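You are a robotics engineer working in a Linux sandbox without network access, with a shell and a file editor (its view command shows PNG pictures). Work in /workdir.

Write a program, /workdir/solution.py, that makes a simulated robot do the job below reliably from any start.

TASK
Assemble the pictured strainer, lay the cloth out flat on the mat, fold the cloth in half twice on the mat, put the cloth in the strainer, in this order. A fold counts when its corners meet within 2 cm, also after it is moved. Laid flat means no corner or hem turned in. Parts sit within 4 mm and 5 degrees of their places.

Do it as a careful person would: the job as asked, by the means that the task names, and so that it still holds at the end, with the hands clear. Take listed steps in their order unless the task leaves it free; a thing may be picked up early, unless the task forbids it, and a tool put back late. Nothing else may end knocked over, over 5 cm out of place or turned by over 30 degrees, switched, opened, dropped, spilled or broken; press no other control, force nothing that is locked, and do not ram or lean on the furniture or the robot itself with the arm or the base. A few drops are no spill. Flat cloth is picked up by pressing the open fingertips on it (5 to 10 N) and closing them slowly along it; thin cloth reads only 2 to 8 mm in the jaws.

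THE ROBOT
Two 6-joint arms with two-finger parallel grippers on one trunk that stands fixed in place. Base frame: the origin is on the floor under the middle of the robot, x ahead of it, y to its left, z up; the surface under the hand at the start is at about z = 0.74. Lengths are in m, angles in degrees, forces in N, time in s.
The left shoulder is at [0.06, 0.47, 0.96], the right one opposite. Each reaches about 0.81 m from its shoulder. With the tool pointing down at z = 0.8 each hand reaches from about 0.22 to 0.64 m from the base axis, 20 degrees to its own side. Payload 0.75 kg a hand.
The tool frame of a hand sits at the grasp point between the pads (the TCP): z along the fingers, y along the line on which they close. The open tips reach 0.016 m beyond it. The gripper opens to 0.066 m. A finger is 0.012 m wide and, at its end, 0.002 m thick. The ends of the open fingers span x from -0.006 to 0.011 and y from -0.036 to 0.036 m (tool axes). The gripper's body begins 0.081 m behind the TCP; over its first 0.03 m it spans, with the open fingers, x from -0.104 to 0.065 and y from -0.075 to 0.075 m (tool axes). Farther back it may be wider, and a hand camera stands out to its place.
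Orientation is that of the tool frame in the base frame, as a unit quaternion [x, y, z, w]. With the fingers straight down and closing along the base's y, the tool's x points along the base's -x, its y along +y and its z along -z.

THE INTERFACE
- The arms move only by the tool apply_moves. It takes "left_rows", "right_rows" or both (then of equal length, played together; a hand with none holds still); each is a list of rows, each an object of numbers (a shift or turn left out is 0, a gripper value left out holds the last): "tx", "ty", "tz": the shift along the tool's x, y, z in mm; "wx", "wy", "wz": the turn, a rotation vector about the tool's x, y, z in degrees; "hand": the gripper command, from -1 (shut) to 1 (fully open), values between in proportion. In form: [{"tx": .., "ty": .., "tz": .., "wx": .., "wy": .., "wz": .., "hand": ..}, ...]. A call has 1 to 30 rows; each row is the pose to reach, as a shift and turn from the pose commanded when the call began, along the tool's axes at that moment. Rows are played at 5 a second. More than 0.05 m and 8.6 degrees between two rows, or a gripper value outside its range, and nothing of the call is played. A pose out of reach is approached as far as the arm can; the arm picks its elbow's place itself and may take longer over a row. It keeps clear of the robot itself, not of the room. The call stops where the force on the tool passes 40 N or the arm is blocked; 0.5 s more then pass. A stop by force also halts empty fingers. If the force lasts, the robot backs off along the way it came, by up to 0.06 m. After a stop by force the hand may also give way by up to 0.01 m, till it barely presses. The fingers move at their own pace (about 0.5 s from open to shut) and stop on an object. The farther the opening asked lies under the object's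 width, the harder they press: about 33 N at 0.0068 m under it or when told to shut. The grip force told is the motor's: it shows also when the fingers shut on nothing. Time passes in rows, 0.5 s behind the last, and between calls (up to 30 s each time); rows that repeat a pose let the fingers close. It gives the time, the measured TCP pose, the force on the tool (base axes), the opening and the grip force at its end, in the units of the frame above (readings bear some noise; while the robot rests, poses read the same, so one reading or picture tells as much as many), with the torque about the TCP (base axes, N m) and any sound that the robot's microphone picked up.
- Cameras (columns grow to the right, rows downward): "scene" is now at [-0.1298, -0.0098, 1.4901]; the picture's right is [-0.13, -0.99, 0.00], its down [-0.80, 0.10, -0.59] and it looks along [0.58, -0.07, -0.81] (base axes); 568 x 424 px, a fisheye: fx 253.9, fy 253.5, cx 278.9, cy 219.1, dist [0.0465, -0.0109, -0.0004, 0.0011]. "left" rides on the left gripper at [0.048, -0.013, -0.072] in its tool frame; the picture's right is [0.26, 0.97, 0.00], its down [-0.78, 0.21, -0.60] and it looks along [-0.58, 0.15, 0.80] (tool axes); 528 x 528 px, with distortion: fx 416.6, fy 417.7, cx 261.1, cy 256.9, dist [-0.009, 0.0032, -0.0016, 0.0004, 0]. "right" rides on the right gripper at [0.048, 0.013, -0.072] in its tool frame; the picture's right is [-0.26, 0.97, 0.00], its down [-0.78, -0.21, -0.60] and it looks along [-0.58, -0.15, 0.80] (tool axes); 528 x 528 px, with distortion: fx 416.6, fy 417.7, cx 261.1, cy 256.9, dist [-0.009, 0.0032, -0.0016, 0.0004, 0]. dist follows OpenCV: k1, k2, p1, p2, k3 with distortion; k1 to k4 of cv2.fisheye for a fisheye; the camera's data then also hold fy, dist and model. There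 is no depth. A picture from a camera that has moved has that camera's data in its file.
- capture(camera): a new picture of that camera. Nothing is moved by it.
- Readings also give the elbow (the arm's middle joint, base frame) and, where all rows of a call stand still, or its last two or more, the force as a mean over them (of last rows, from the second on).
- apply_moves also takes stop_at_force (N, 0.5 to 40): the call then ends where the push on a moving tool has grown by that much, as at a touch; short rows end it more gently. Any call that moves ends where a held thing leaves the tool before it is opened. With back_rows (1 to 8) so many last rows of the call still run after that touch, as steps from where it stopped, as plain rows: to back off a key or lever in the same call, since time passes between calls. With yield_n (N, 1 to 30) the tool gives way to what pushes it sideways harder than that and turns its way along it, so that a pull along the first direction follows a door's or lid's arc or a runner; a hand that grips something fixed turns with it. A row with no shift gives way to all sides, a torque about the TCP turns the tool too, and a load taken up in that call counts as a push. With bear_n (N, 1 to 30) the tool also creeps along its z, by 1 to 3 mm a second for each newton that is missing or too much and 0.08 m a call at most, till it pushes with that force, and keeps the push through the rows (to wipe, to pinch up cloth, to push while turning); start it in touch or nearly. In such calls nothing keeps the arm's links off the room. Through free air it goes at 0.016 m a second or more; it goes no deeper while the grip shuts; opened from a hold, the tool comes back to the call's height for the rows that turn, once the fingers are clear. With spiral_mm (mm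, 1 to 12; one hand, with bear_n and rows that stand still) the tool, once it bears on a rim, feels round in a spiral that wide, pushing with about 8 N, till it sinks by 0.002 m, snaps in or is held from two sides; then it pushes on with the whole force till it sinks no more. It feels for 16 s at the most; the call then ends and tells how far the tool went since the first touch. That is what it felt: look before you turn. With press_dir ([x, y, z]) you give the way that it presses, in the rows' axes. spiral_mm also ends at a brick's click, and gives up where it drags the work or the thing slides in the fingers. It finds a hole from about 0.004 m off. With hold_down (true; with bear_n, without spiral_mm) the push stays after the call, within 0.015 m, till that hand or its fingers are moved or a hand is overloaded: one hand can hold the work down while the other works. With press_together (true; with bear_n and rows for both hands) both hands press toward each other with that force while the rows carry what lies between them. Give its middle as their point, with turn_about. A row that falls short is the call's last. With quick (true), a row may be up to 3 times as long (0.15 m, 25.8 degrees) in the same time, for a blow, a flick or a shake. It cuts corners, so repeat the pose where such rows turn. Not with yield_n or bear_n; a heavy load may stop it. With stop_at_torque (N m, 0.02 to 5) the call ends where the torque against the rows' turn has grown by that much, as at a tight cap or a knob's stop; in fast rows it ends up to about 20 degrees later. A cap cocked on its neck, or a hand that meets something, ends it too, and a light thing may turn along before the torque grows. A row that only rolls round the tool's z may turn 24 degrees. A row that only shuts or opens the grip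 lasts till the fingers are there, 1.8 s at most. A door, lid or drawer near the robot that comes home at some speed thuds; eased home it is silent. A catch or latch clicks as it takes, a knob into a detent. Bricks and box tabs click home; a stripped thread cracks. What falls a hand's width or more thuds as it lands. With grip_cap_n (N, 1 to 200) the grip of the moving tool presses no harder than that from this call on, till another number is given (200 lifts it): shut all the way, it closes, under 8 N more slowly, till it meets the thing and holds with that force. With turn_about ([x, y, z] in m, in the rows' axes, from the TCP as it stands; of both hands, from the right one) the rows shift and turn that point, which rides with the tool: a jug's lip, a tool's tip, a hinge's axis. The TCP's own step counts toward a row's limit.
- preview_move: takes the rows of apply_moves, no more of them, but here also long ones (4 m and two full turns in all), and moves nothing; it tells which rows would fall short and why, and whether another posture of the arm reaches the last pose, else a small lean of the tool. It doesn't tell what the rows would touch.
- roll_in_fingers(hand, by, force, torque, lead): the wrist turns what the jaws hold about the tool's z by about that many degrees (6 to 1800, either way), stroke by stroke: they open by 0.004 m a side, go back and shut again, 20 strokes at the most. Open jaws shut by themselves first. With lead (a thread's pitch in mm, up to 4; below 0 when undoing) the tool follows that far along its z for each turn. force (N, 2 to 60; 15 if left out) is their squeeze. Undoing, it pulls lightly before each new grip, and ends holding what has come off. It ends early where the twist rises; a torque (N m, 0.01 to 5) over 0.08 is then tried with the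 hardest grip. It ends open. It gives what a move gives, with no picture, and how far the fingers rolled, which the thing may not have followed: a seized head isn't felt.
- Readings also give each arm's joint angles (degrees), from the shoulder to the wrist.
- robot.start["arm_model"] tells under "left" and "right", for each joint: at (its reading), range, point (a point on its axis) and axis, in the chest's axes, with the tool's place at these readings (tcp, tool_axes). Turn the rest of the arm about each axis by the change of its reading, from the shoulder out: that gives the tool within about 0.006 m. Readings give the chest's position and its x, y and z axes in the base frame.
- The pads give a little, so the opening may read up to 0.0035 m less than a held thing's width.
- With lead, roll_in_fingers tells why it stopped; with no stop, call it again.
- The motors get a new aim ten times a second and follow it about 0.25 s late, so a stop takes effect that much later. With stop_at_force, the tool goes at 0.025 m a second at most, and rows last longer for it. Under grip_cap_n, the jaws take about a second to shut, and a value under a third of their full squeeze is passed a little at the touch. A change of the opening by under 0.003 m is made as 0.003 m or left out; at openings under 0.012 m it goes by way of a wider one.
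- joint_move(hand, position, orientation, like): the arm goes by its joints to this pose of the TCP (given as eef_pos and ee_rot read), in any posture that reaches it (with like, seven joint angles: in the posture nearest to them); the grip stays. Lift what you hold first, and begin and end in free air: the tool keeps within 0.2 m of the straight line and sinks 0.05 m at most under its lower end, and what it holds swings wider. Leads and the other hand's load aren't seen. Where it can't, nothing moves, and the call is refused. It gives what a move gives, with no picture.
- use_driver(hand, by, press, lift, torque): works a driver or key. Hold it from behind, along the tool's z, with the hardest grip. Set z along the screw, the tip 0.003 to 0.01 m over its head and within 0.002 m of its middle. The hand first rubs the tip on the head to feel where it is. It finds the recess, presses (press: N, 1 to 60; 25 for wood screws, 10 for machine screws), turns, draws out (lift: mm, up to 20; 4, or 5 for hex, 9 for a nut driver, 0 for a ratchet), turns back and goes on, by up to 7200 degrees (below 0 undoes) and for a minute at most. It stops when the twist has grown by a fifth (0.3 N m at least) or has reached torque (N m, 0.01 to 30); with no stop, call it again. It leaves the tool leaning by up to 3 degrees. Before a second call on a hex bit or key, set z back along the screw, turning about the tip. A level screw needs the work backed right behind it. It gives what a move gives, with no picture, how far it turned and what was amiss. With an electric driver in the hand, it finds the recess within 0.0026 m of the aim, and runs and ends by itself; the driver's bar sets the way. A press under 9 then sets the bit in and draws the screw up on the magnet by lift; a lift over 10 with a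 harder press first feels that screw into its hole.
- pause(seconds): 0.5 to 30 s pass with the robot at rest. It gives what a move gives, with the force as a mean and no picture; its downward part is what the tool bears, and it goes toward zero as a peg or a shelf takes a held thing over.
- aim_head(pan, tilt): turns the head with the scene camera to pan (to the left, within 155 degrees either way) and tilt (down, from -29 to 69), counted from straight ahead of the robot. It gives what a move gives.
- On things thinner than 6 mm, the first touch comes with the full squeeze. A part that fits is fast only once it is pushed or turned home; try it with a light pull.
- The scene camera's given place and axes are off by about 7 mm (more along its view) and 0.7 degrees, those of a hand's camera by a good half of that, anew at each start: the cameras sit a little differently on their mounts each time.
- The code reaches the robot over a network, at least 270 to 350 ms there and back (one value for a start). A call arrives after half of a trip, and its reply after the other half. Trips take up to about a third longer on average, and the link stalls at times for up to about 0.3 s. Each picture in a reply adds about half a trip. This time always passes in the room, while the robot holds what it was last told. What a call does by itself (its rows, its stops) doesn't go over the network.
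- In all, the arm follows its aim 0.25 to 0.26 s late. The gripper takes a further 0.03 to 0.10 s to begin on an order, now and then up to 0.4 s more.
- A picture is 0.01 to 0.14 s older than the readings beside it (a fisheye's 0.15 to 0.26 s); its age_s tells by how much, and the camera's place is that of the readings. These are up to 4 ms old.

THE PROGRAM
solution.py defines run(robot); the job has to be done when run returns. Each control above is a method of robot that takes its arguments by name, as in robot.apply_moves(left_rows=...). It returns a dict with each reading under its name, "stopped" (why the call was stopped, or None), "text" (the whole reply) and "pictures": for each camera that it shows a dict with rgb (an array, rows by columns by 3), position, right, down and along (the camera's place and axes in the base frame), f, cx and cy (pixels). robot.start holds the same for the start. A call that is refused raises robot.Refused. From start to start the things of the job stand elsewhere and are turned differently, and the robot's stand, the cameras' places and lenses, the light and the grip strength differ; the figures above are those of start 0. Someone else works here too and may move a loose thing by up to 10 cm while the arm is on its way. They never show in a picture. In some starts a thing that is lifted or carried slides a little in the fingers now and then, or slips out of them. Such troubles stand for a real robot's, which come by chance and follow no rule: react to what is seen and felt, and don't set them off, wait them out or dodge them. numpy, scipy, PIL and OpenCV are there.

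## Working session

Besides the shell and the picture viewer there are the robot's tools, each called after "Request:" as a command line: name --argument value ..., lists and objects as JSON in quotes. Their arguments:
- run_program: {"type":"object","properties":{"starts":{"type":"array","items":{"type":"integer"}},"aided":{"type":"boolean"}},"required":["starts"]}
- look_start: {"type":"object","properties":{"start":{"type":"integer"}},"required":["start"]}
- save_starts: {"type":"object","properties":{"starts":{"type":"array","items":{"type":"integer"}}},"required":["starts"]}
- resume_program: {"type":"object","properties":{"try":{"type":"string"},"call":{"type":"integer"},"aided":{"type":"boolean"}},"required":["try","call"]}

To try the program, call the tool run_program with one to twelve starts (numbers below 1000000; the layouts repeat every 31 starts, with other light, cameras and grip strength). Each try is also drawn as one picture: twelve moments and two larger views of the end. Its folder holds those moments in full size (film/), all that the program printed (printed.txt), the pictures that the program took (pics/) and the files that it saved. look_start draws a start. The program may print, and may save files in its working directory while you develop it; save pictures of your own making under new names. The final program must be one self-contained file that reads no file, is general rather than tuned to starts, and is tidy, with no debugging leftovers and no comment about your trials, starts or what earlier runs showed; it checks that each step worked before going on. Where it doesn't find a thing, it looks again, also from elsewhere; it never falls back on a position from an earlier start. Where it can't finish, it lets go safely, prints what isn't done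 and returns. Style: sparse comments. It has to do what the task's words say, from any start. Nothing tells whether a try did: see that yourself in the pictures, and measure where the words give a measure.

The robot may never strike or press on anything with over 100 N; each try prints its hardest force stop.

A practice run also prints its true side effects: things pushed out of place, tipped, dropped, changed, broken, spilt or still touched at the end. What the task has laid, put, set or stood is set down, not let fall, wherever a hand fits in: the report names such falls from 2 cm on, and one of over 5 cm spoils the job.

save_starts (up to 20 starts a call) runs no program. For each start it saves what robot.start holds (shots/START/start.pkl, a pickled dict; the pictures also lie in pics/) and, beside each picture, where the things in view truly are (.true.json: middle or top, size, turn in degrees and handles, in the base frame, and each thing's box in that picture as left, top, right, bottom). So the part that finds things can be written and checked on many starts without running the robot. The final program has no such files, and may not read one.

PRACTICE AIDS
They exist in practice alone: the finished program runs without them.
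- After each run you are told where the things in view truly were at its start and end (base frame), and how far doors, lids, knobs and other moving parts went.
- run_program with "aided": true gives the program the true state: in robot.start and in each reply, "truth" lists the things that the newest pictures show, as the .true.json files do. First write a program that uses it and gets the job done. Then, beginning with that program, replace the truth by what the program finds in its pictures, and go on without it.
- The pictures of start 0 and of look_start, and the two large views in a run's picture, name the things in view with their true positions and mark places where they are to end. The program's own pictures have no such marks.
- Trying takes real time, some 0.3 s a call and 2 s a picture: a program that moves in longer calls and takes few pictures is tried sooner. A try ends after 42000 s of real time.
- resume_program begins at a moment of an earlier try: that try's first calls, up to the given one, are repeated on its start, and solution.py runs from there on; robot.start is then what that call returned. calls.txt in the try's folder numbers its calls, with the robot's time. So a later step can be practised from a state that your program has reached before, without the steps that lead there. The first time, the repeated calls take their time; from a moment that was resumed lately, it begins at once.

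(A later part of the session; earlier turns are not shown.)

```bash
cd /workdir && cat src/78_fold.py src/90_main.py
```

```text
# ---------------------------------------------------------------- folding and stowing the cloth

PLEAT = 0.015
# Layers are clamped between the fingers, BITE deep, where they overhang the mat's near edge and leave a gap above the table.
BITE = 0.022
OVERHANG = 0.033
TWO_LAYERS, FOUR_LAYERS = 0.002, 0.003
# The lower fingertip's way: how far in from the cloth's rim, how high above the table, and the share of the full opening.
WAY_UNDER = [(-0.04, 0.13, 1), (-0.036, 0.008, 1), (-0.02, 0.0025, 1), (-0.008, 0.0008, 1), (0.01, 0.0008, 1),
             (BITE + 0.008, 0.003, 1), (BITE, 0.003, 1)]
WAY_SHUT = [(BITE, 0.003 + 0.01 * s, 1 - s) for s in (0.25, 0.5, 0.7, 0.85, 1)]
# Lean, pitch and skew of a hand that reaches in from its side.
ATTITUDES = np.array(list(itertools.product(range(10, 61, 5), range(-20, 41, 5), range(-30, 41, 5))), float)
STRIP_HEADING, CORNER_HEADING = 6, -147


def landing(end, way, length, drag):
    """A way for the fingertips that lays hanging cloth down so that it trails behind them."""
    s = np.linspace(0, 1, 8)[:, None]
    path = end - way * (length + drag) * (1 - s) + UP * (length - 0.004) * (1 - 0.25 * s - 0.75 * s ** 2.5)
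    return [path[0] + UP * 0.03, *path]


def sideways(arm, point, roll, lean, pitch, skew):
    """The pose of a hand that reaches in from its side, with the fingers above each other, rolled over away from the robot."""
    R = spin(-arm.side * skew) @ tool_down(0, lean, -90 * arm.side) @ turn(-UP * arm.side * np.radians(roll)) @ turn([0, np.radians(pitch), 0])
    return pose(point - R[:, 2] * TIP, R)


def is_folded(sight, times, ease):
    """Whether the footprint is that of the cloth folded once or twice with its edges together, give or take ease."""
    if not sight.found:
        return False
    _, sides, stray = sight.rectangle()
    dbg('folded?', times, sight.area, np.round(sides * 1000), stray)  # DBG
    short, long = np.sort(sides).reshape(2, 2)
    if times == 1:
        return np.abs(short - 0.1375).max() < 0.0095 + ease and np.abs(long - 0.276).max() < 0.014 + ease and stray < 0.0155 + ease
    return np.abs(sides - 0.1405).max() < 0.0125 + ease and stray < 0.0135 + ease


class Laundry(Spreading):
    def __init__(self, rig, mat, sieve):
        super().__init__(rig, mat, sieve)
        # The strip lies as far from the strainer as the right hand reaches.
        y = self.middle[1]
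        self.strip_y = y + max(-0.03 - 0.22 * y, -0.055) + (spin(STRIP_HEADING) @ [SIDE / 2, SIDE / 4, 0])[1]
        # Where the free corners of the folded cloth were left.
        self.loose = None
        self.last_seen = None

    def see(self, place, radius):
        self.last_seen = self.find(place, radius)
        dbg_layers('seen', self)  # DBG
        return self.last_seen

    def find_strainer(self):
        rig, known = self.rig, self.sieve
        for lean in (-18, 0):
            views = rig.look_at(rig.right, known[:3, 3] + UP * 0.036, 0, lean, 0.38, -0.2)
            seen = find_sieve(views, known[:3, 3], known[2, 3]) if views else None
            if seen is not None:
                dbg('strainer', mm(difference(seen, known)))  # DBG
                self.note_strainer(pose(seen[:3, 3], spin(wrap(heading(seen[:, 0]) - heading(known[:, 0]), 90)) @ known[:3, :3]))
                return True
        return False

    def edge_x(self, y):
        return apply(self.mat, [-MAT_HALF, y - self.middle[1], 0])[0]

    # ------------------------------------------------------------ clamping

    def clamp_route(self, arm, near, far):
        """Poses that slide the lower finger under the rim from near to far and bring the other down on it; also the hand's skew."""
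        rim = near + (far - near) * (self.edge_x(near[1]) - 0.008 - near[0]) / (far - near)[0]
        for lean, skew in itertools.product((55, 50, 45, 40), range(0, 26, 5)):
            across = spin(-arm.side * skew) @ [0, -arm.side * np.cos(np.radians(lean)), np.sin(np.radians(lean))]
            poses = [sideways(arm, at(rim, TABLE + z) - self.mat[:3, 1] * arm.side * inward + across * (share * FULL_OPEN / 2 + 0.002), 0, lean, 0, skew)
                     for inward, z, share in WAY_UNDER + WAY_SHUT]
            if all(arm.reach(T, margin=2) is not None and self.crowding(T) < 0.9 for T in poses):
                dbg('clamp', arm.name, lean, skew, tips(poses[-1]))  # DBG
                return poses, skew
        raise Failed('the hands do not reach the mat\'s edge')

    def squeeze(self, routes, marks):
        paths = self.rig.lines(routes, 0.05)
        shares = np.interp(np.linspace(0, len(marks) - 1, len(next(iter(paths.values())))), range(len(marks)), [mark[2] for mark in marks])
        return self.rig.play(paths, dict.fromkeys(paths, shares * FULL_OPEN))

    def clamp(self, routes, least):
        """Clamp the cloth's rims. If a hand reads less than all layers, the hands let go and back out again."""
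        rig, arms, under = self.rig, list(routes), len(WAY_UNDER)
        if len(arms) == 1:
            rig.park(rig.other(*arms))
        rig.go(stage(routes, 0))
        for lift in (0, 0.001, 0.002):
            rig.follow(part(routes, 1, 2), 0.02)
            rig.settle(arms, 0.0015, 0.7, 2)
            if self.creep({arm: [shifted(T, UP * lift) for T in route[2:under]] for arm, route in routes.items()}):
                dbg_layers('under', self); DBG['pics_on'] and rig.look(arms[0])  # DBG
                self.squeeze(part(routes, under), WAY_SHUT)
                dbg_layers('clamped', self); DBG['pics_on'] and rig.look(arms[0])  # DBG
                if not rig.stopped and min(arm.width for arm in arms) > least:
                    rig.holding = arms
                    return True
                self.squeeze({arm: route[-2:under - 2:-1] for arm, route in routes.items()}, WAY_SHUT[-2::-1] + WAY_UNDER[-1:])
                break
        rig.follow({arm: route[2::-1] for arm, route in routes.items()}, 0.012)
        dbg_layers('backed out', self)  # DBG
        return False

    def unclamp(self, routes):
        """Open a little on the way to the first poses, draw the fingers out to the second, and rise through the rest."""
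        rig = self.rig
        dbg_layers('laid', self); DBG['pics_on'] and rig.look(list(routes)[0])  # DBG
        rig.holding = []
        paths = rig.lines(part(routes, 0, 1), 0.003)
        rig.play(paths, {arm: np.linspace(0, 0.016, len(path) + 1)[1:] for arm, path in paths.items()})
        dbg_layers('opened', self)  # DBG
        rig.follow(part(routes, 1, 2), 0.008)
        dbg_layers('left', self)  # DBG
        rig.follow(part(routes, 2), 0.018)
        dbg_layers('released', self)  # DBG

    # ------------------------------------------------------------ first fold

    def fold_once(self, sight, strip):
        """Lift the cloth by a pleat in each hand, so that both halves hang, and lay it down with the fold away from the robot."""
        rig, quad = self.rig, sight.rectangle()[0]
        ends = (quad[0] + quad[3]) / 2, (quad[1] + quad[2]) / 2
        along, middle = unit(ends[0] - ends[1]), quad.mean(0)
        pinches = {arm: Pinch(end - along * arm.side * 0.025, heading(along) + 90, 0.04) for arm, end in zip(rig.arms, ends)}
        end = strip + AWAY * (SIDE / 4 - PLEAT) + UP * 0.009
        path = self.over_edge(end - AWAY * 0.07 + UP * 0.034, SIDE / 2 - PLEAT, 0.085) + [end]
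        path = [middle + UP * 0.04, *np.linspace(at(middle, path[0][2]), path[0], 4), *path[1:]]
        swings = np.clip((np.arange(len(path)) - 1) / 3, 0, 1) * wrap(90 - heading(along))
        routes = {arm: [p + spin(s) @ (pinch.spot - middle) for p, s in zip(path, swings)] for arm, pinch in pinches.items()}
        turns = dict.fromkeys(pinches, swings)
        poses = self.choose(pinches, routes, turns)[1]
        if not poses:
            raise Failed('the hands do not reach across the cloth')
        dbg_mark(self, quad)  # DBG
        if not (self.pinch(pinches, poses) and self.carry(part(routes, 0, 2), step=0.018) and self.carry(part(routes, 2, 5), part(turns, 2, 5), 0.018)):
            return False
        rig.rest(0.8)
        dbg_layers('lifted', self)  # DBG
        return self.lay(part(routes, 5), SWEEP)

    # ------------------------------------------------------------ second fold

    def strip_errors(self, quad):
        """How far the strip must be shifted and turned to lie along x, with the fold to the right and its near end over the mat's edge."""
        middle = quad.mean(0)
        lengthwise = max(quad[0] + quad[3] - quad[1] - quad[2], quad[2] + quad[3] - quad[0] - quad[1], key=norm) / 2
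        swing = (STRIP_HEADING - heading(lengthwise) + 135) % 180 - 135
        return at([self.edge_x(self.strip_y) - OVERHANG + norm(lengthwise) / 2, self.strip_y] - middle[:2], 0), swing

    def turn_strip(self, sight):
        quad = sight.quad()
        middle, (shift, swing) = quad.mean(0), self.strip_errors(quad)
        along = toward(STRIP_HEADING - swing)
        offset = along * 0.075 + spin(-90) @ along * 0.025
        inside = AWAY * 0.035 * min(1, abs(swing) / 45)
        count = int(abs(swing) / 15) + 2
        middles = np.r_[np.linspace(middle, middle + shift + inside, count), [middle + shift + inside / 2, middle + shift]]
        dbg('turn strip', mm(shift), swing)  # DBG
        return self.draw({self.rig.left: middle + offset, self.rig.right: middle - offset}, middles, np.r_[np.linspace(0, swing, count), swing, swing])

    def rolling_route(self, arm, points, rolls, leans, skews, joints):
        """Poses through the points, as near to the wanted attitudes as the arm and the strainer allow."""
        poses, attitude = [], np.array([leans[0], 0, skews[0]])
        for point, roll, lean, skew in zip(points, rolls, leans, skews):
            costs = np.abs(ATTITUDES - [lean, 0, skew]).sum(1) + ((ATTITUDES - attitude) ** 2).sum(1) / 25
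            for attitude in ATTITUDES[np.argsort(costs)[:700]]:
                T = sideways(arm, point, roll, *attitude)
                q = arm.reach(T, margin=2) if self.crowding(T) < 0.7 else None
                if q is not None and q[4] > 0.3 and np.abs(q - joints).max() < 1.3:
                    break
            else:
                dbg('no side pose', arm.name, point, roll)  # DBG
                return None
            dbg('side', arm.name, point, int(roll), attitude, np.degrees(q).round()) if os.environ.get('LEGS') else None  # DBG
            poses, joints = poses + [T], q
        return poses

    def turnover(self, arm, start, skew, near, far):
        """Poses that take the clamped corner at near over onto the one at far, and then the hand away."""
        first, along = tips(start), unit(far - near)
        last = at(first + along * ((far + near - 2 * first) @ along + 0.002), MAT_TOP + 0.016)
        s = np.array([0.08, 0.18, 0.3, 0.42, 0.54, 0.66, 0.78, 0.9, 1])
        arc = first + (last - first) * s[:, None] + np.sin(np.pi * s)[:, None] * UP * 0.095
        away = last + [(0, arm.side * y, z) for y, z in ((-0.003, 0.005), (BITE + 0.004, 0.006), (BITE + 0.01, 0.03), (BITE + 0.01, 0.07), (BITE + 0.01, 0.11))]
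        for roll in (180, 165, 150):
            rolls = roll * np.r_[s + 0.08 * np.sin(2 * np.pi * s), 1, 1, 0.9, 0.8, 0.7]
            leans, skews = [60] * 7 + [55, 50, 50, 50, 45, 40, 35], np.r_[skew + (5 - skew) * s, [5] * 5]
            route = self.rolling_route(arm, np.r_[arc, away], rolls, leans, skews, arm.reach(start, margin=0))
            if route:
                dbg('turnover', arm.name, roll)  # DBG
                return route
        raise Failed('the hands do not reach across the cloth')

    def fold_again(self, sight, least):
        """Clamp the strip's near corners and lay them on its far ones."""
        rig, quad = self.rig, sight.quad()
        clamps, routes = {}, {}
        for arm, rim in zip(rig.arms, (quad[[0, 3]], quad[[1, 2]])):
            clamps[arm], skew = self.clamp_route(arm, *rim)
            routes[arm] = self.turnover(arm, clamps[arm][-1], skew, *rim)
        if not (self.clamp(clamps, least) and rig.follow(part(routes, 0, -5), 0.014)):
            return False
        rig.settle(rig.arms, 0.002, 1, 2)
        self.unclamp(part(routes, -5))
        return True

    def pat(self, sight):
        """Press the stack of free corners down."""
        quad = sight.quad()
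        outward = unit(quad[3] - quad.mean(0))
        return self.smooth({self.rig.left: Pinch(quad[3] - outward * 0.02, heading(outward), 0, slack=90, press=5)}, 0.013)

    def fold_twice(self, sight, ease):
        """Returns the sight of the folded cloth, or None if it has to be laid flat again."""
        strip = self.place - AWAY * 0.03
        done = self.attempt(self.fold_once, sight, strip)
        sight = self.see(strip, 0.17 if done else 0.19)
        self.loose = sight.quad()[0] if done else None
        tolerance = 1
        for _ in range(7):
            if not is_folded(sight, 1, ease):
                break
            shift, swing = self.strip_errors(sight.quad())
            dbg('strip errors', mm(shift), swing)  # DBG
            if max(abs(shift[0]) / 0.006, abs(shift[1]) / 0.012, abs(swing) / 4) < tolerance:
                done, tolerance = self.attempt(self.fold_again, sight, TWO_LAYERS - ease / 20), 0.5
                sight = self.see(sight.middle + AWAY * 0.068, 0.12) if done else self.see(sight.middle, 0.17)
            else:
                self.attempt(self.turn_strip, sight)
                sight, tolerance = self.see(sight.middle + shift, 0.17), max(tolerance, 0.75) + 0.25
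            self.loose, ease = sight.quad()[3], max(ease, 0.003)
        if sight.area > 0.36:
            return None
        self.attempt(self.pat, sight)
        return self.see(sight.middle, 0.12)

    # ------------------------------------------------------------ stowing

    def sliding_route(self, arm, spot, place, swing, yaw):
        """Cost and poses that draw the open fingertips from the spot to the place, turning them by swing."""
        poses, cost, lean, joints = [], 0, 0, None
        for share in np.linspace(0, 1, 3 + int(abs(swing) / 25)):
            for lean in sorted(range(-28, 29, 4), key=lambda a: abs(a) + 0.5 * abs(a - lean)):
                T = standing(at(spot + (place - spot) * share ** 2, MAT_TOP + 0.004), tool_down(yaw + swing * share, lean), 0)
                q = arm.reach(T, margin=3)
                if q is not None and (joints is None or np.abs(q - joints).max() < 1) and self.crowding(T) < 0.5:
                    break
            else:
                return np.inf, arm, None
            poses, cost, joints = poses + [T], cost + abs(lean), q
        return cost, arm, poses

    def slide(self, spot, place, swing):
        options = (self.sliding_route(arm, spot, place, swing, yaw) for arm in self.rig.arms for yaw in range(0, 360, 20))
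        for cost, arm, poses in sorted(options, key=lambda option: option[0]):
            if poses and self.way_up({arm: poses[0]}) and self.way_up({arm: poses[-1]}):
                dbg('slide', arm.name, cost, spot, place, swing)  # DBG
                return self.drag({arm: poses}, FULL_OPEN)
        raise Failed('the hands do not reach across the cloth')

    def lift_into_sieve(self, sight, least):
        """Clamp the stack of free corners, and lay the cloth that hangs from it into the sieve."""
        rig, arm, way = self.rig, self.rig.right, toward(-135 + wrap(heading(self.sieve[:, 0]), 90))
        clamp = self.clamp_route(arm, *sight.quad()[1:3])[0]
        first = tips(clamp[-1])
        path = landing(self.sieve[:3, 3] + way * 0.068 + UP * (MESH_HEIGHT + 0.016), way, 0.165, 0.015)
        points = [first + [0.005, 0.005, 0.03], first + [0.03, 0.03, 0.12], at(first + [0.06, 0.04, 0], path[0][2]), path[0] + UP * 0.02, *path[1:]]
        points += [path[-1] + (0, y, z) for y, z in ((0.002, 0.004), (-BITE - 0.002, 0.016), (-BITE - 0.008, 0.04), (-BITE - 0.008, 0.11))]
        routes = self.plan({arm: clamp[-1]}, {arm: points}, None, np.cross(toward(90), UP) * 35)[1]
        if not routes:
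            raise Failed('the hand does not reach into the strainer')
        dbg('leans', [int(norm(upright(T)[0])) for T in routes[arm]])  # DBG
        if not (self.clamp({arm: clamp}, least) and rig.follow(part(routes, 0, 4), 0.018)):
            return False
        rig.rest(0.8)
        dbg_layers('hung', self); DBG['pics_on'] and rig.look()  # DBG
        if not (self.has_cloth() and rig.follow(part(routes, 4, -4), 0.016) and self.has_cloth()):
            return False
        self.unclamp(part(routes, -4))
        return True

    def stow(self, sight, ease):
        """Turn the folded cloth's free corners out over the mat's edge and lift it by them into the sieve. True if it was let go there."""
        for _ in range(7):
            quad = sight.quad()
            middle, self.loose = quad.mean(0), min(quad, key=lambda p: norm(p - self.loose))
            if not is_folded(sight, 2, ease):
                return False
            swing = (CORNER_HEADING - heading(self.loose - middle) + 160) % 360 - 160
            y, ease = self.middle[1] + 0.035, max(ease, 0.003)
            corner = spin(swing) @ (self.loose - middle)
            place = at([self.edge_x(y) - OVERHANG - 0.005 - corner[0], y], MAT_TOP)
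            dbg('packet errors', mm(place - middle), swing)  # DBG
            if abs(swing) < 7 and abs(self.loose[0] - (place + corner)[0]) < 0.007 and abs(place[1] - middle[1]) < 0.02:
                if self.attempt(self.lift_into_sieve, sight, FOUR_LAYERS - ease / 20):
                    return True
                place = middle
            elif self.attempt(self.slide, middle, place, swing):
                self.loose = place + corner
            sight = self.see(place, 0.12)
        return False

    def lies_in_sieve(self):
        sight = self.see(self.sieve[:3, 3], 0.12)
        dbg('in sieve', square_distance(self.sieve, sight.outline).max(), sight.area, is_folded(sight, 2, 0))  # DBG
        return square_distance(self.sieve, sight.outline).max() < 0.108 and 0.19 < sight.area < 0.34


# ---------------------------------------------------------------- the job

STEPS = ['assemble the strainer', 'lay the cloth flat', 'fold the cloth twice', 'put the cloth in the strainer']


def do_laundry(work, done):
    """A cloth that does not come out neatly is laid flat again; each time the limits are eased a little."""
    work.last_seen = work.find()
    for ease in (0, 0.001, 0.003, 0.006, 0.02):
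        del done[1:]
        sight = work.spread(work.last_seen, work.loose)
        dbg_cloth('FLAT', work)  # DBG
        done.append(STEPS[1])
        work.attempt(work.find_strainer)
        sight = work.fold_twice(sight, ease)
        if sight and is_folded(sight, 2, ease):
            done.append(STEPS[2])
            work.attempt(work.find_strainer)
            if work.stow(sight, ease) and work.lies_in_sieve():
                return done.append(STEPS[3])
        dbg('AGAIN', ease)  # DBG
    raise Failed('the cloth did not come out neatly')


def run(robot):
    rig, done = Rig(robot), []
    try:
        mat = calibrate(rig)
        sieve = assemble(rig, mat)
        done.append(STEPS[0])
        dbg_keep(rig, mat, sieve)  # DBG
        do_laundry(Laundry(rig, mat, sieve), done)
    except (Failed, robot.Refused) as trouble:
        dbg('FAILED', traceback.format_exc())  # DBG
        print(f'Stopped because {trouble}. Not done: {", ".join(STEPS[len(done):])}.')
    with contextlib.suppress(Failed, robot.Refused):
        rig.park()
```

```bash
cd /workdir && cat src/20_arm.py
```

```text
# ---------------------------------------------------------------- arms

JOINTS = [0, 1, 3, 4, 5, 6]
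FULL_OPEN = 0.066
TIP = 0.016
# The soft joints: spring rates, sag per N m of gravity torque and half the friction band.
STIFFNESS = np.array([43.0, 265.0, 227.0, 10.4, 37.0, 10.4])
SAG = np.radians([0.0, 0.19, 0.22, 1.6, 0.6, 0.0])
BAND = np.radians([0.22, 0.58, 0.35, 0.08, 0.05, 0.2])
# Spread of the unknown errors: the arm's base pose, the joints' zeros and the camera's mount.
ERROR_SPREAD = np.r_[[0.005] * 3, [0.01] * 3, [0.015] * 3, [0.05] * 3, [0.003] * 3, [0.005] * 3]
SAFE_HEIGHT = 0.87
TRUNK = [(0.171, 0.6, 0.85), (0.15, 0.19, 0.97)]
FOREARM_RADIUS = 0.03
HAND = Shape([[(-8, -22, -30), (8, 22, 0)], [(-18, -46, -81), (18, 46, -30)], [(-35, -76, -102), (35, 76, -76)],
              [(-122, -25, -150), (0, 25, -100)], [(30, -27, -100), (65, 27, -66)], [(-35, -35, -230), (35, 35, -100)]],
             None, spacing=15)
HAND_CORNERS = np.array([corner for box in HAND.boxes for corner in itertools.product(*box.T)])


def tips(T):
    return apply(T, [0, 0, TIP])


def hand_gap(A, B):
    return min(HAND.distance(A, apply(B, HAND.points)), HAND.distance(B, apply(A, HAND.points)))


def arm_gap(joints):
    """The least distance between the two arms' hands and forearms at these joint angles."""
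    hands = [arm.tool(q) for arm, q in joints.items()]
    forearms = [np.linspace(*arm.chain(q)[1][[2, 4]], 20) for arm, q in joints.items()]
    return min(hand_gap(*hands), *(HAND.distance(T, line) - FOREARM_RADIUS for T, line in zip(hands, forearms[::-1])))


class Arm:
    """Kinematics, calibration and command state of one arm. Joint angles are as the motors read them."""

    def __init__(self, name, start):
        model = start['arm_model'][name]
        chest = np.array(start['chest position'])
        self.name = name
        self.side = 1 if name == 'left' else -1
        self.home = np.radians(model['at'])[JOINTS]
        self.limits = np.radians(model['range'])[JOINTS]
        self.points = np.array(model['point'])[JOINTS] + chest
        self.axes = unit(np.array(model['axis'])[JOINTS])
        self.tcp = pose(np.array(model['tcp']) + chest, orthonormal(np.array(model['tool_axes']).T))
        self.shoulder = self.points[1]
        camera = View(start['pictures'][name], 1)
        self.given_mount, self.lens = inverse(self.tcp) @ camera.given, (camera.f, camera.c)
        self.set_errors(np.zeros(18))
        self.q = self.goal = self.aim = self.home.copy()
        self.lost = True
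        self.way = np.zeros(6)
        self.bias = np.zeros(6)
        self.width = start[name + '_width']
        self.balance = np.ones(3)
        self.fingers = None

    def set_errors(self, errors):
        self.base = nudged(pose(self.shoulder), errors[:6]) @ pose(-self.shoulder)
        self.zeros = errors[6:12]
        self.mount = nudged(self.given_mount, errors[12:])

    def chain(self, q):
        R, t = np.eye(3), np.zeros(3)
        points, axes = np.empty((6, 3)), np.empty((6, 3))
        for i in range(6):
            points[i], axes[i] = R @ self.points[i] + t, R @ self.axes[i]
            Q = turn(axes[i] * (q[i] - self.home[i]))
            R, t = Q @ R, Q @ (t - points[i]) + points[i]
        return pose(t, R) @ self.tcp, points, axes

    def jacobian(self, q):
        T, points, axes = self.chain(q)
        return T, np.r_[np.cross(axes, T[:3, 3] - points).T, axes.T]

    def solve(self, target, q):
        """Joint angles that put the nominal chain at the target, or None."""
        for _ in range(30):
            T, J = self.jacobian(q)
            error = difference(target, T)
            if np.abs(error).max() < 2e-5:
                return q
            step = np.linalg.solve(J.T @ J + 1e-6 * np.eye(6), J.T @ error)
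            q = q + step * min(1, 0.6 / np.abs(step).max())
        return None

    def tool(self, q=None):
        """Where the tool truly is."""
        return self.base @ self.chain((self.q if q is None else q) + self.zeros)[0]

    def reach(self, T, near=None, margin=3.0):
        """Joint angles for a true tool pose, elbow up and clear of the trunk, limits and singularities, or None."""
        target = inverse(self.base) @ T
        wrist = apply(target, [0, 0, -norm(self.points[4] - self.tcp[:3, 3])])
        if (np.abs(wrist) < [0.18, 0.25, 1.09]).all():
            return None
        wrist = wrist - self.shoulder
        if norm(wrist) > norm(self.points[2] - self.shoulder) + norm(self.points[4] - self.points[2]):
            return None
        if near is None:
            q = np.radians([heading(wrist) * self.axes[0, 2], 20, 95, 0, 50, 0])
            seed, _, axes = self.chain(q)
            q[5] = difference(target, seed)[3:] @ axes[5]
        else:
            q = near + self.zeros
        q = self.solve(target, q)
        if q is None:
            return None
        q = wrap(q, 2 * np.pi) - self.zeros
        low = np.maximum(self.limits[:, 0], np.radians([-180, -180, 22, -130, 8, -180]))
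        high = np.minimum(self.limits[:, 1], np.radians([180, 180, 165, 130, 180, 180]))
        if not np.all((q > low + np.radians(margin)) & (q < high - np.radians(margin))):
            return None
        hand = np.abs(apply(self.chain(q)[0], HAND_CORNERS))
        return None if any((hand < np.add(box, 0.001 * margin)).all(1).any() for box in TRUNK) else q

    def command(self, q, force):
        """The joint command that brings the arm to q against gravity and friction, and pushes with force."""
        T, points, axes = self.chain(q)
        masses = [((points[1] + points[2]) / 2, 0.8, 1), ((points[2] + points[4]) / 2, 0.7, 2),
                  (points[4] + 0.09 * T[:3, 2], 0.6, 5)]
        gravity = sum((np.cross(p - points, -9.8 * m * UP) * axes).sum(1) * (np.arange(6) <= last)
                      for p, m, last in masses)
        torque = np.cross(axes, T[:3, 3] - points) @ force
        return q - SAG * gravity + BAND * self.way + self.bias + torque / STIFFNESS

    def read(self, reply):
        q = np.radians(reply[self.name + '_joint angles'])[JOINTS]
        T, J = self.jacobian(q)
        error = np.array(reply[self.name + '_eef_pos']) - T[:3, 3]
        self.q = q + J[:3].T @ np.linalg.solve(J[:3] @ J[:3].T + 0.01 * np.eye(3), error)
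        self.width = reply[self.name + '_width']

    def bearing(self, p):
        return heading(np.asarray(p)[:2] - self.shoulder[:2])

    def drawn_in(self, T, distance):
        return shifted(T, -toward(self.bearing(T[:3, 3])) * distance)

    def leaned_out(self, R, p, degrees):
        return turn(np.cross(toward(self.bearing(p)), UP) * np.radians(degrees)) @ R

    def viewpoint(self, target, R, distance, pixel_row=-0.2):
        """The tool pose from which the hand camera sees the target, a little off the fingers' side of the picture."""
        ray = R @ self.mount[:3, :3] @ unit([0, pixel_row, 1])
        return pose(target - ray * distance - R @ self.mount[:3, 3], R)


class Rig:
    """The robot: both arms, in true poses, and the cameras."""

    def __init__(self, robot):
        self.robot = robot
        self.left, self.right = self.arms = Arm('left', robot.start), Arm('right', robot.start)
        self.scene_error = np.zeros(6)
        self.scene_balance = np.ones(3)
        self.stopped = None
        self.holding = []

    def other(self, arm):
        return self.right if arm is self.left else self.left

    def take(self, reply):
        for arm in self.arms:
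            arm.read(reply)
        self.stopped = reply['stopped'] or next((line for line in reply['text'].splitlines() if 'out of reach' in line), None)

    def look(self, arm=None):
        """A picture of the arm's hand camera, or of the scene camera."""
        name = arm.name if arm else 'scene'
        picture = self.robot.capture(camera=name)['pictures'][name]
        if arm is None:
            view = View(picture, self.scene_balance)
            view.T = nudged(view.given, self.scene_error)
        else:
            view = View(picture, arm.balance, arm.fingers)
            q = arm.solve(view.given @ inverse(arm.given_mount), arm.q)
            view.q = arm.q = arm.q if q is None else q
            view.T = arm.tool() @ arm.mount
        view.arm = arm
        dbg_view(view)  # DBG
        return view

    def rise(self, arm, height, width=None):
        """Straight up, drawing in toward the shoulder if the arm would not reach."""
        T = arm.tool(arm.goal)
        for inward in np.arange(0, 0.2, 0.01):
            goal = arm.drawn_in(shifted(T, UP * height), inward)
            if arm.reach(goal, arm.goal) is not None:
                return self.move(arm, goal, step=0.025, width=width)

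    def vantage(self, arm, target, yaw, lean, distance, pixel_row):
        """The reachable pose nearest to the wanted one from which the hand camera sees the target, or None."""
        for extra in (0, 4, 8, 12, 16, 20, 24, 28, 32, 36, 40, 45, 50, -8, -16, -24):
            R = arm.leaned_out(tool_down(yaw, lean), target, extra)
            T = arm.viewpoint(target, R, distance + 0.002 * max(extra, 0), pixel_row)
            if T[2, 3] > SAFE_HEIGHT and arm.reach(T, margin=4) is not None and self.way({arm: T}):
                return T

    def look_at(self, arm, target, yaw, lean, distance, pixel_row=-0.1):
        """A list with the picture from that vantage, if there is one."""
        T = self.vantage(arm, target, yaw, lean, distance, pixel_row)
        if T is None:
            return []
        self.go({arm: T})
        return [self.look(arm)]

    def rest(self, seconds):
        self.take(self.robot.pause(seconds=seconds))

    def sync(self, arm, q):
        """Go to q by a joint move, after which the commanded pose is known."""
        arm.way, arm.bias = np.sign(q - arm.q), np.zeros(6)
        aim = arm.command(q, np.zeros(3))
        T = arm.chain(aim)[0]
        with contextlib.suppress(self.robot.Refused):
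            self.take(self.robot.joint_move(hand=arm.name, position=T[:3, 3].tolist(),
                                            orientation=Rotation.from_matrix(T[:3, :3]).as_quat().tolist(),
                                            like=np.insert(np.degrees(aim), 2, 0.0).tolist()))
            arm.goal, arm.aim, arm.lost = q, aim, False

    def play(self, paths, widths=None, forces=None, **options):
        """Follow joint paths of equal length. Widths and forces may be given per arm, as one value or one per row."""
        count = len(next(iter(paths.values())))
        aims, grips = {}, {}
        for arm, path in paths.items():
            push = np.broadcast_to((forces or {}).get(arm, np.zeros(3)), (count, 3))
            aims[arm] = [arm.aim]
            for before, q, force in zip([arm.goal] + list(path), path, push):
                arm.way = np.where(np.abs(q - before) > np.radians(0.03), np.sign(q - before), arm.way)
                aims[arm].append(arm.command(q, force))
            if (widths or {}).get(arm) is not None:
                grips[arm] = np.broadcast_to(widths[arm], count)
            arm.goal = path[-1]
        rows = []
        for i in range(count):
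            steps = [difference(arm.chain(a[i + 1])[0], arm.chain(a[i])[0]) for arm, a in aims.items()]
            parts = int(max(max(norm(s[:3]) / 0.048, np.degrees(norm(s[3:])) / 8.3) for s in steps)) + 1
            rows += [(i, {arm: a[i] + (a[i + 1] - a[i]) * k / parts for arm, a in aims.items()})
                     for k in range(1, parts + 1)]
        for first in range(0, len(rows), 30):
            batch = rows[first:first + 30]
            call = {arm.name + '_rows': [self.row(arm, row[arm], grips[arm][i] if arm in grips else None)
                                         for i, row in batch] for arm in paths}
            self.take(self.robot.apply_moves(**call, **options))
            for arm in paths:
                arm.aim = batch[-1][1][arm]
            dbg_play(self, paths, forces, first + 30 >= len(rows))  # DBG
            if self.stopped:
                for arm in paths:
                    arm.goal, arm.lost, arm.bias = arm.q, True, np.zeros(6)
                    arm.aim = arm.command(arm.q, np.zeros(3))
                return False
        return True

    @staticmethod
    def row(arm, aim, width):
        step = inverse(arm.chain(arm.aim)[0]) @ arm.chain(aim)[0]
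        values = np.r_[step[:3, 3] * 1000, np.degrees(rotvec(step[:3, :3]))]
        row = dict(zip(('tx', 'ty', 'tz', 'wx', 'wy', 'wz'), values.tolist()))
        if width is not None:
            row['hand'] = float(np.clip(2 * width / FULL_OPEN - 1, -1, 1))
        return row

    @staticmethod
    def lines(routes, step, begin=None):
        """Joint paths along straight lines through each arm's poses, all arms passing them together."""
        paths = {arm: [begin[arm] if begin else arm.goal] for arm in routes}
        for leg in zip(*routes.values()):
            starts = [arm.tool(paths[arm][-1]) for arm in routes]
            moves = [difference(T, S) for T, S in zip(leg, starts)]
            count = int(max(max(norm(m[:3]) / step, np.degrees(norm(m[3:])) / 7) for m in moves)) + 1
            for arm, S, m in zip(routes, starts, moves):
                for k in range(1, count + 1):
                    T = nudged(S, m * k / count)
                    detours = (D for d in np.arange(0, 0.08, 0.003) for D in (arm.drawn_in(T, d), shifted(T, [d / 2, 0, 0])))
                    q = next((q for q in (arm.reach(D, paths[arm][-1], margin=0) for D in detours) if q is not None), None)
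                    if q is None or np.abs(q - paths[arm][-1]).max() > 1:
                        raise Failed(f'the {arm.name} arm does not reach its way')
                    paths[arm].append(q)
        return {arm: path[1:] for arm, path in paths.items()}

    def follow(self, routes, step=0.035, **options):
        for arm, route in routes.items():
            arm.bias = arm.bias * np.exp(-norm(route[-1][:3, 3] - arm.tool(arm.goal)[:3, 3]) / 0.1)
        return self.play(self.lines(routes, step), **options)

    def move(self, arm, *poses, step=0.035, width=None, force=np.zeros(3), **options):
        return self.follow({arm: poses}, step, widths={arm: width}, forces={arm: force}, **options)

    def travel(self, goals, widths=None):
        """Free moves by the joints, for hands that are above the things on the table."""
        paths = {}
        for arm, T in goals.items():
            q = arm.reach(T, margin=0)
            if q is None:
                raise Failed(f'the {arm.name} arm does not reach its goal')
            if arm.lost:
                self.sync(arm, arm.q)
            paths[arm], arm.bias = q, np.zeros(6)
        count = 1
        for arm, q in paths.items():
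            marks = [arm.tool(arm.goal + (q - arm.goal) * t) for t in np.linspace(0, 1, 9)]
            moves = np.array([difference(b, a) for a, b in zip(marks, marks[1:])])
            count = max(count, int(8 * max(norm(moves[:, :3]).max() / 0.044, np.degrees(norm(moves[:, 3:]).max()) / 7.8)) + 1)
        return self.play({arm: np.linspace(arm.goal, q, count + 1)[1:] for arm, q in paths.items()},
                         widths if isinstance(widths, dict) else dict.fromkeys(paths, widths))

    def way(self, goals):
        """Stages of free moves to the goals in which the arms keep apart, or None."""
        def apart(stages):
            joints = [{arm: arm.goal for arm in self.arms}]
            for stage in stages:
                joints.append(joints[-1] | {arm: arm.reach(T, margin=0) for arm, T in stage.items()})
            return all(q is not None for qs in joints for q in qs.values()) and all(
                arm_gap({arm: a[arm] + (b[arm] - a[arm]) * t for arm in a}) > least
                for a, b in zip(joints, joints[1:]) for t in np.linspace(0.1, 1, 12))

        least = min(0.008, arm_gap({arm: arm.goal for arm in self.arms}))
        free = [arm for arm in self.arms if arm not in self.holding]
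        back = {arm: shifted(arm.tool(arm.goal), [0, 0.09 * arm.side, 0.01]) for arm in free}
        short = {arm: shifted(T, [0, 0.09 * arm.side, 0.01]) for arm, T in goals.items()}
        parked = {arm: self.parked(arm) for arm in free}
        ways = [[goals], [short, goals], [back, goals], [back, short, goals], [parked, goals], [back, parked, goals],
                [parked, short, goals]]
        return next(filter(apart, ways), None)

    def go(self, goals, widths=FULL_OPEN):
        """Free moves at a safe height; a free arm makes room."""
        for _ in range(3):
            for arm in self.arms:
                if arm not in self.holding and tips(arm.tool())[2] < SAFE_HEIGHT - 0.025:
                    self.rise(arm, SAFE_HEIGHT - tips(arm.tool(arm.goal))[2])
            way = self.way(goals)
            dbg('NO WAY') if not way else None  # DBG
            if way and all(self.travel(stage, widths) for stage in way):
                return
            for arm in set(self.arms) - set(self.holding):
                with contextlib.suppress(Failed):
                    self.move(arm, shifted(arm.tool(arm.goal), [0, 0.05 * arm.side, 0]))
        raise Failed('the hands are in each other\'s way')

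    def settle(self, arms, tolerance=0.001, turn_tolerance=0.5, tries=4):
        """Correct what sag and friction have left between the arms and their goals."""
        for _ in range(tries):
            off = [arm for arm in arms if not self.arrived(arm, tolerance, turn_tolerance)]
            if not off:
                return True
            for arm in off:
                error = arm.goal - arm.q
                error[np.abs(error) < np.radians([0.05, 0.05, 0.05, 0.12, 0.08, 0.25])] = 0
                arm.way = np.where(error * arm.way > 0, arm.way, np.where(error == 0, arm.way, np.sign(error) * 0.9))
                arm.bias = arm.bias + 0.7 * np.clip(error, -0.04, 0.04)
            self.play({arm: [arm.goal] for arm in off})
        return all(self.arrived(arm, tolerance, turn_tolerance) for arm in arms)

    @staticmethod
    def arrived(arm, tolerance, turn_tolerance):
        error = difference(arm.tool(arm.goal), arm.tool())
        return norm(error[:3]) < tolerance and np.degrees(norm(error[3:])) < turn_tolerance

    def grip(self, arms, width, force=np.zeros(3), **options):
        return self.play({arm: [arm.goal] for arm in arms}, {arm: width for arm in arms},
                         {arm: force for arm in arms}, **options)

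    @staticmethod
    def parked(arm):
        return pose([0.34, 0.56 * arm.side, 0.98], tool_down(0))

    def park(self, *arms):
        away = [arm for arm in arms or self.arms if norm(difference(arm.tool(), self.parked(arm))) > 0.05 or arm.width < 0.06]
        if away:
            self.go({arm: self.parked(arm) for arm in away})
```

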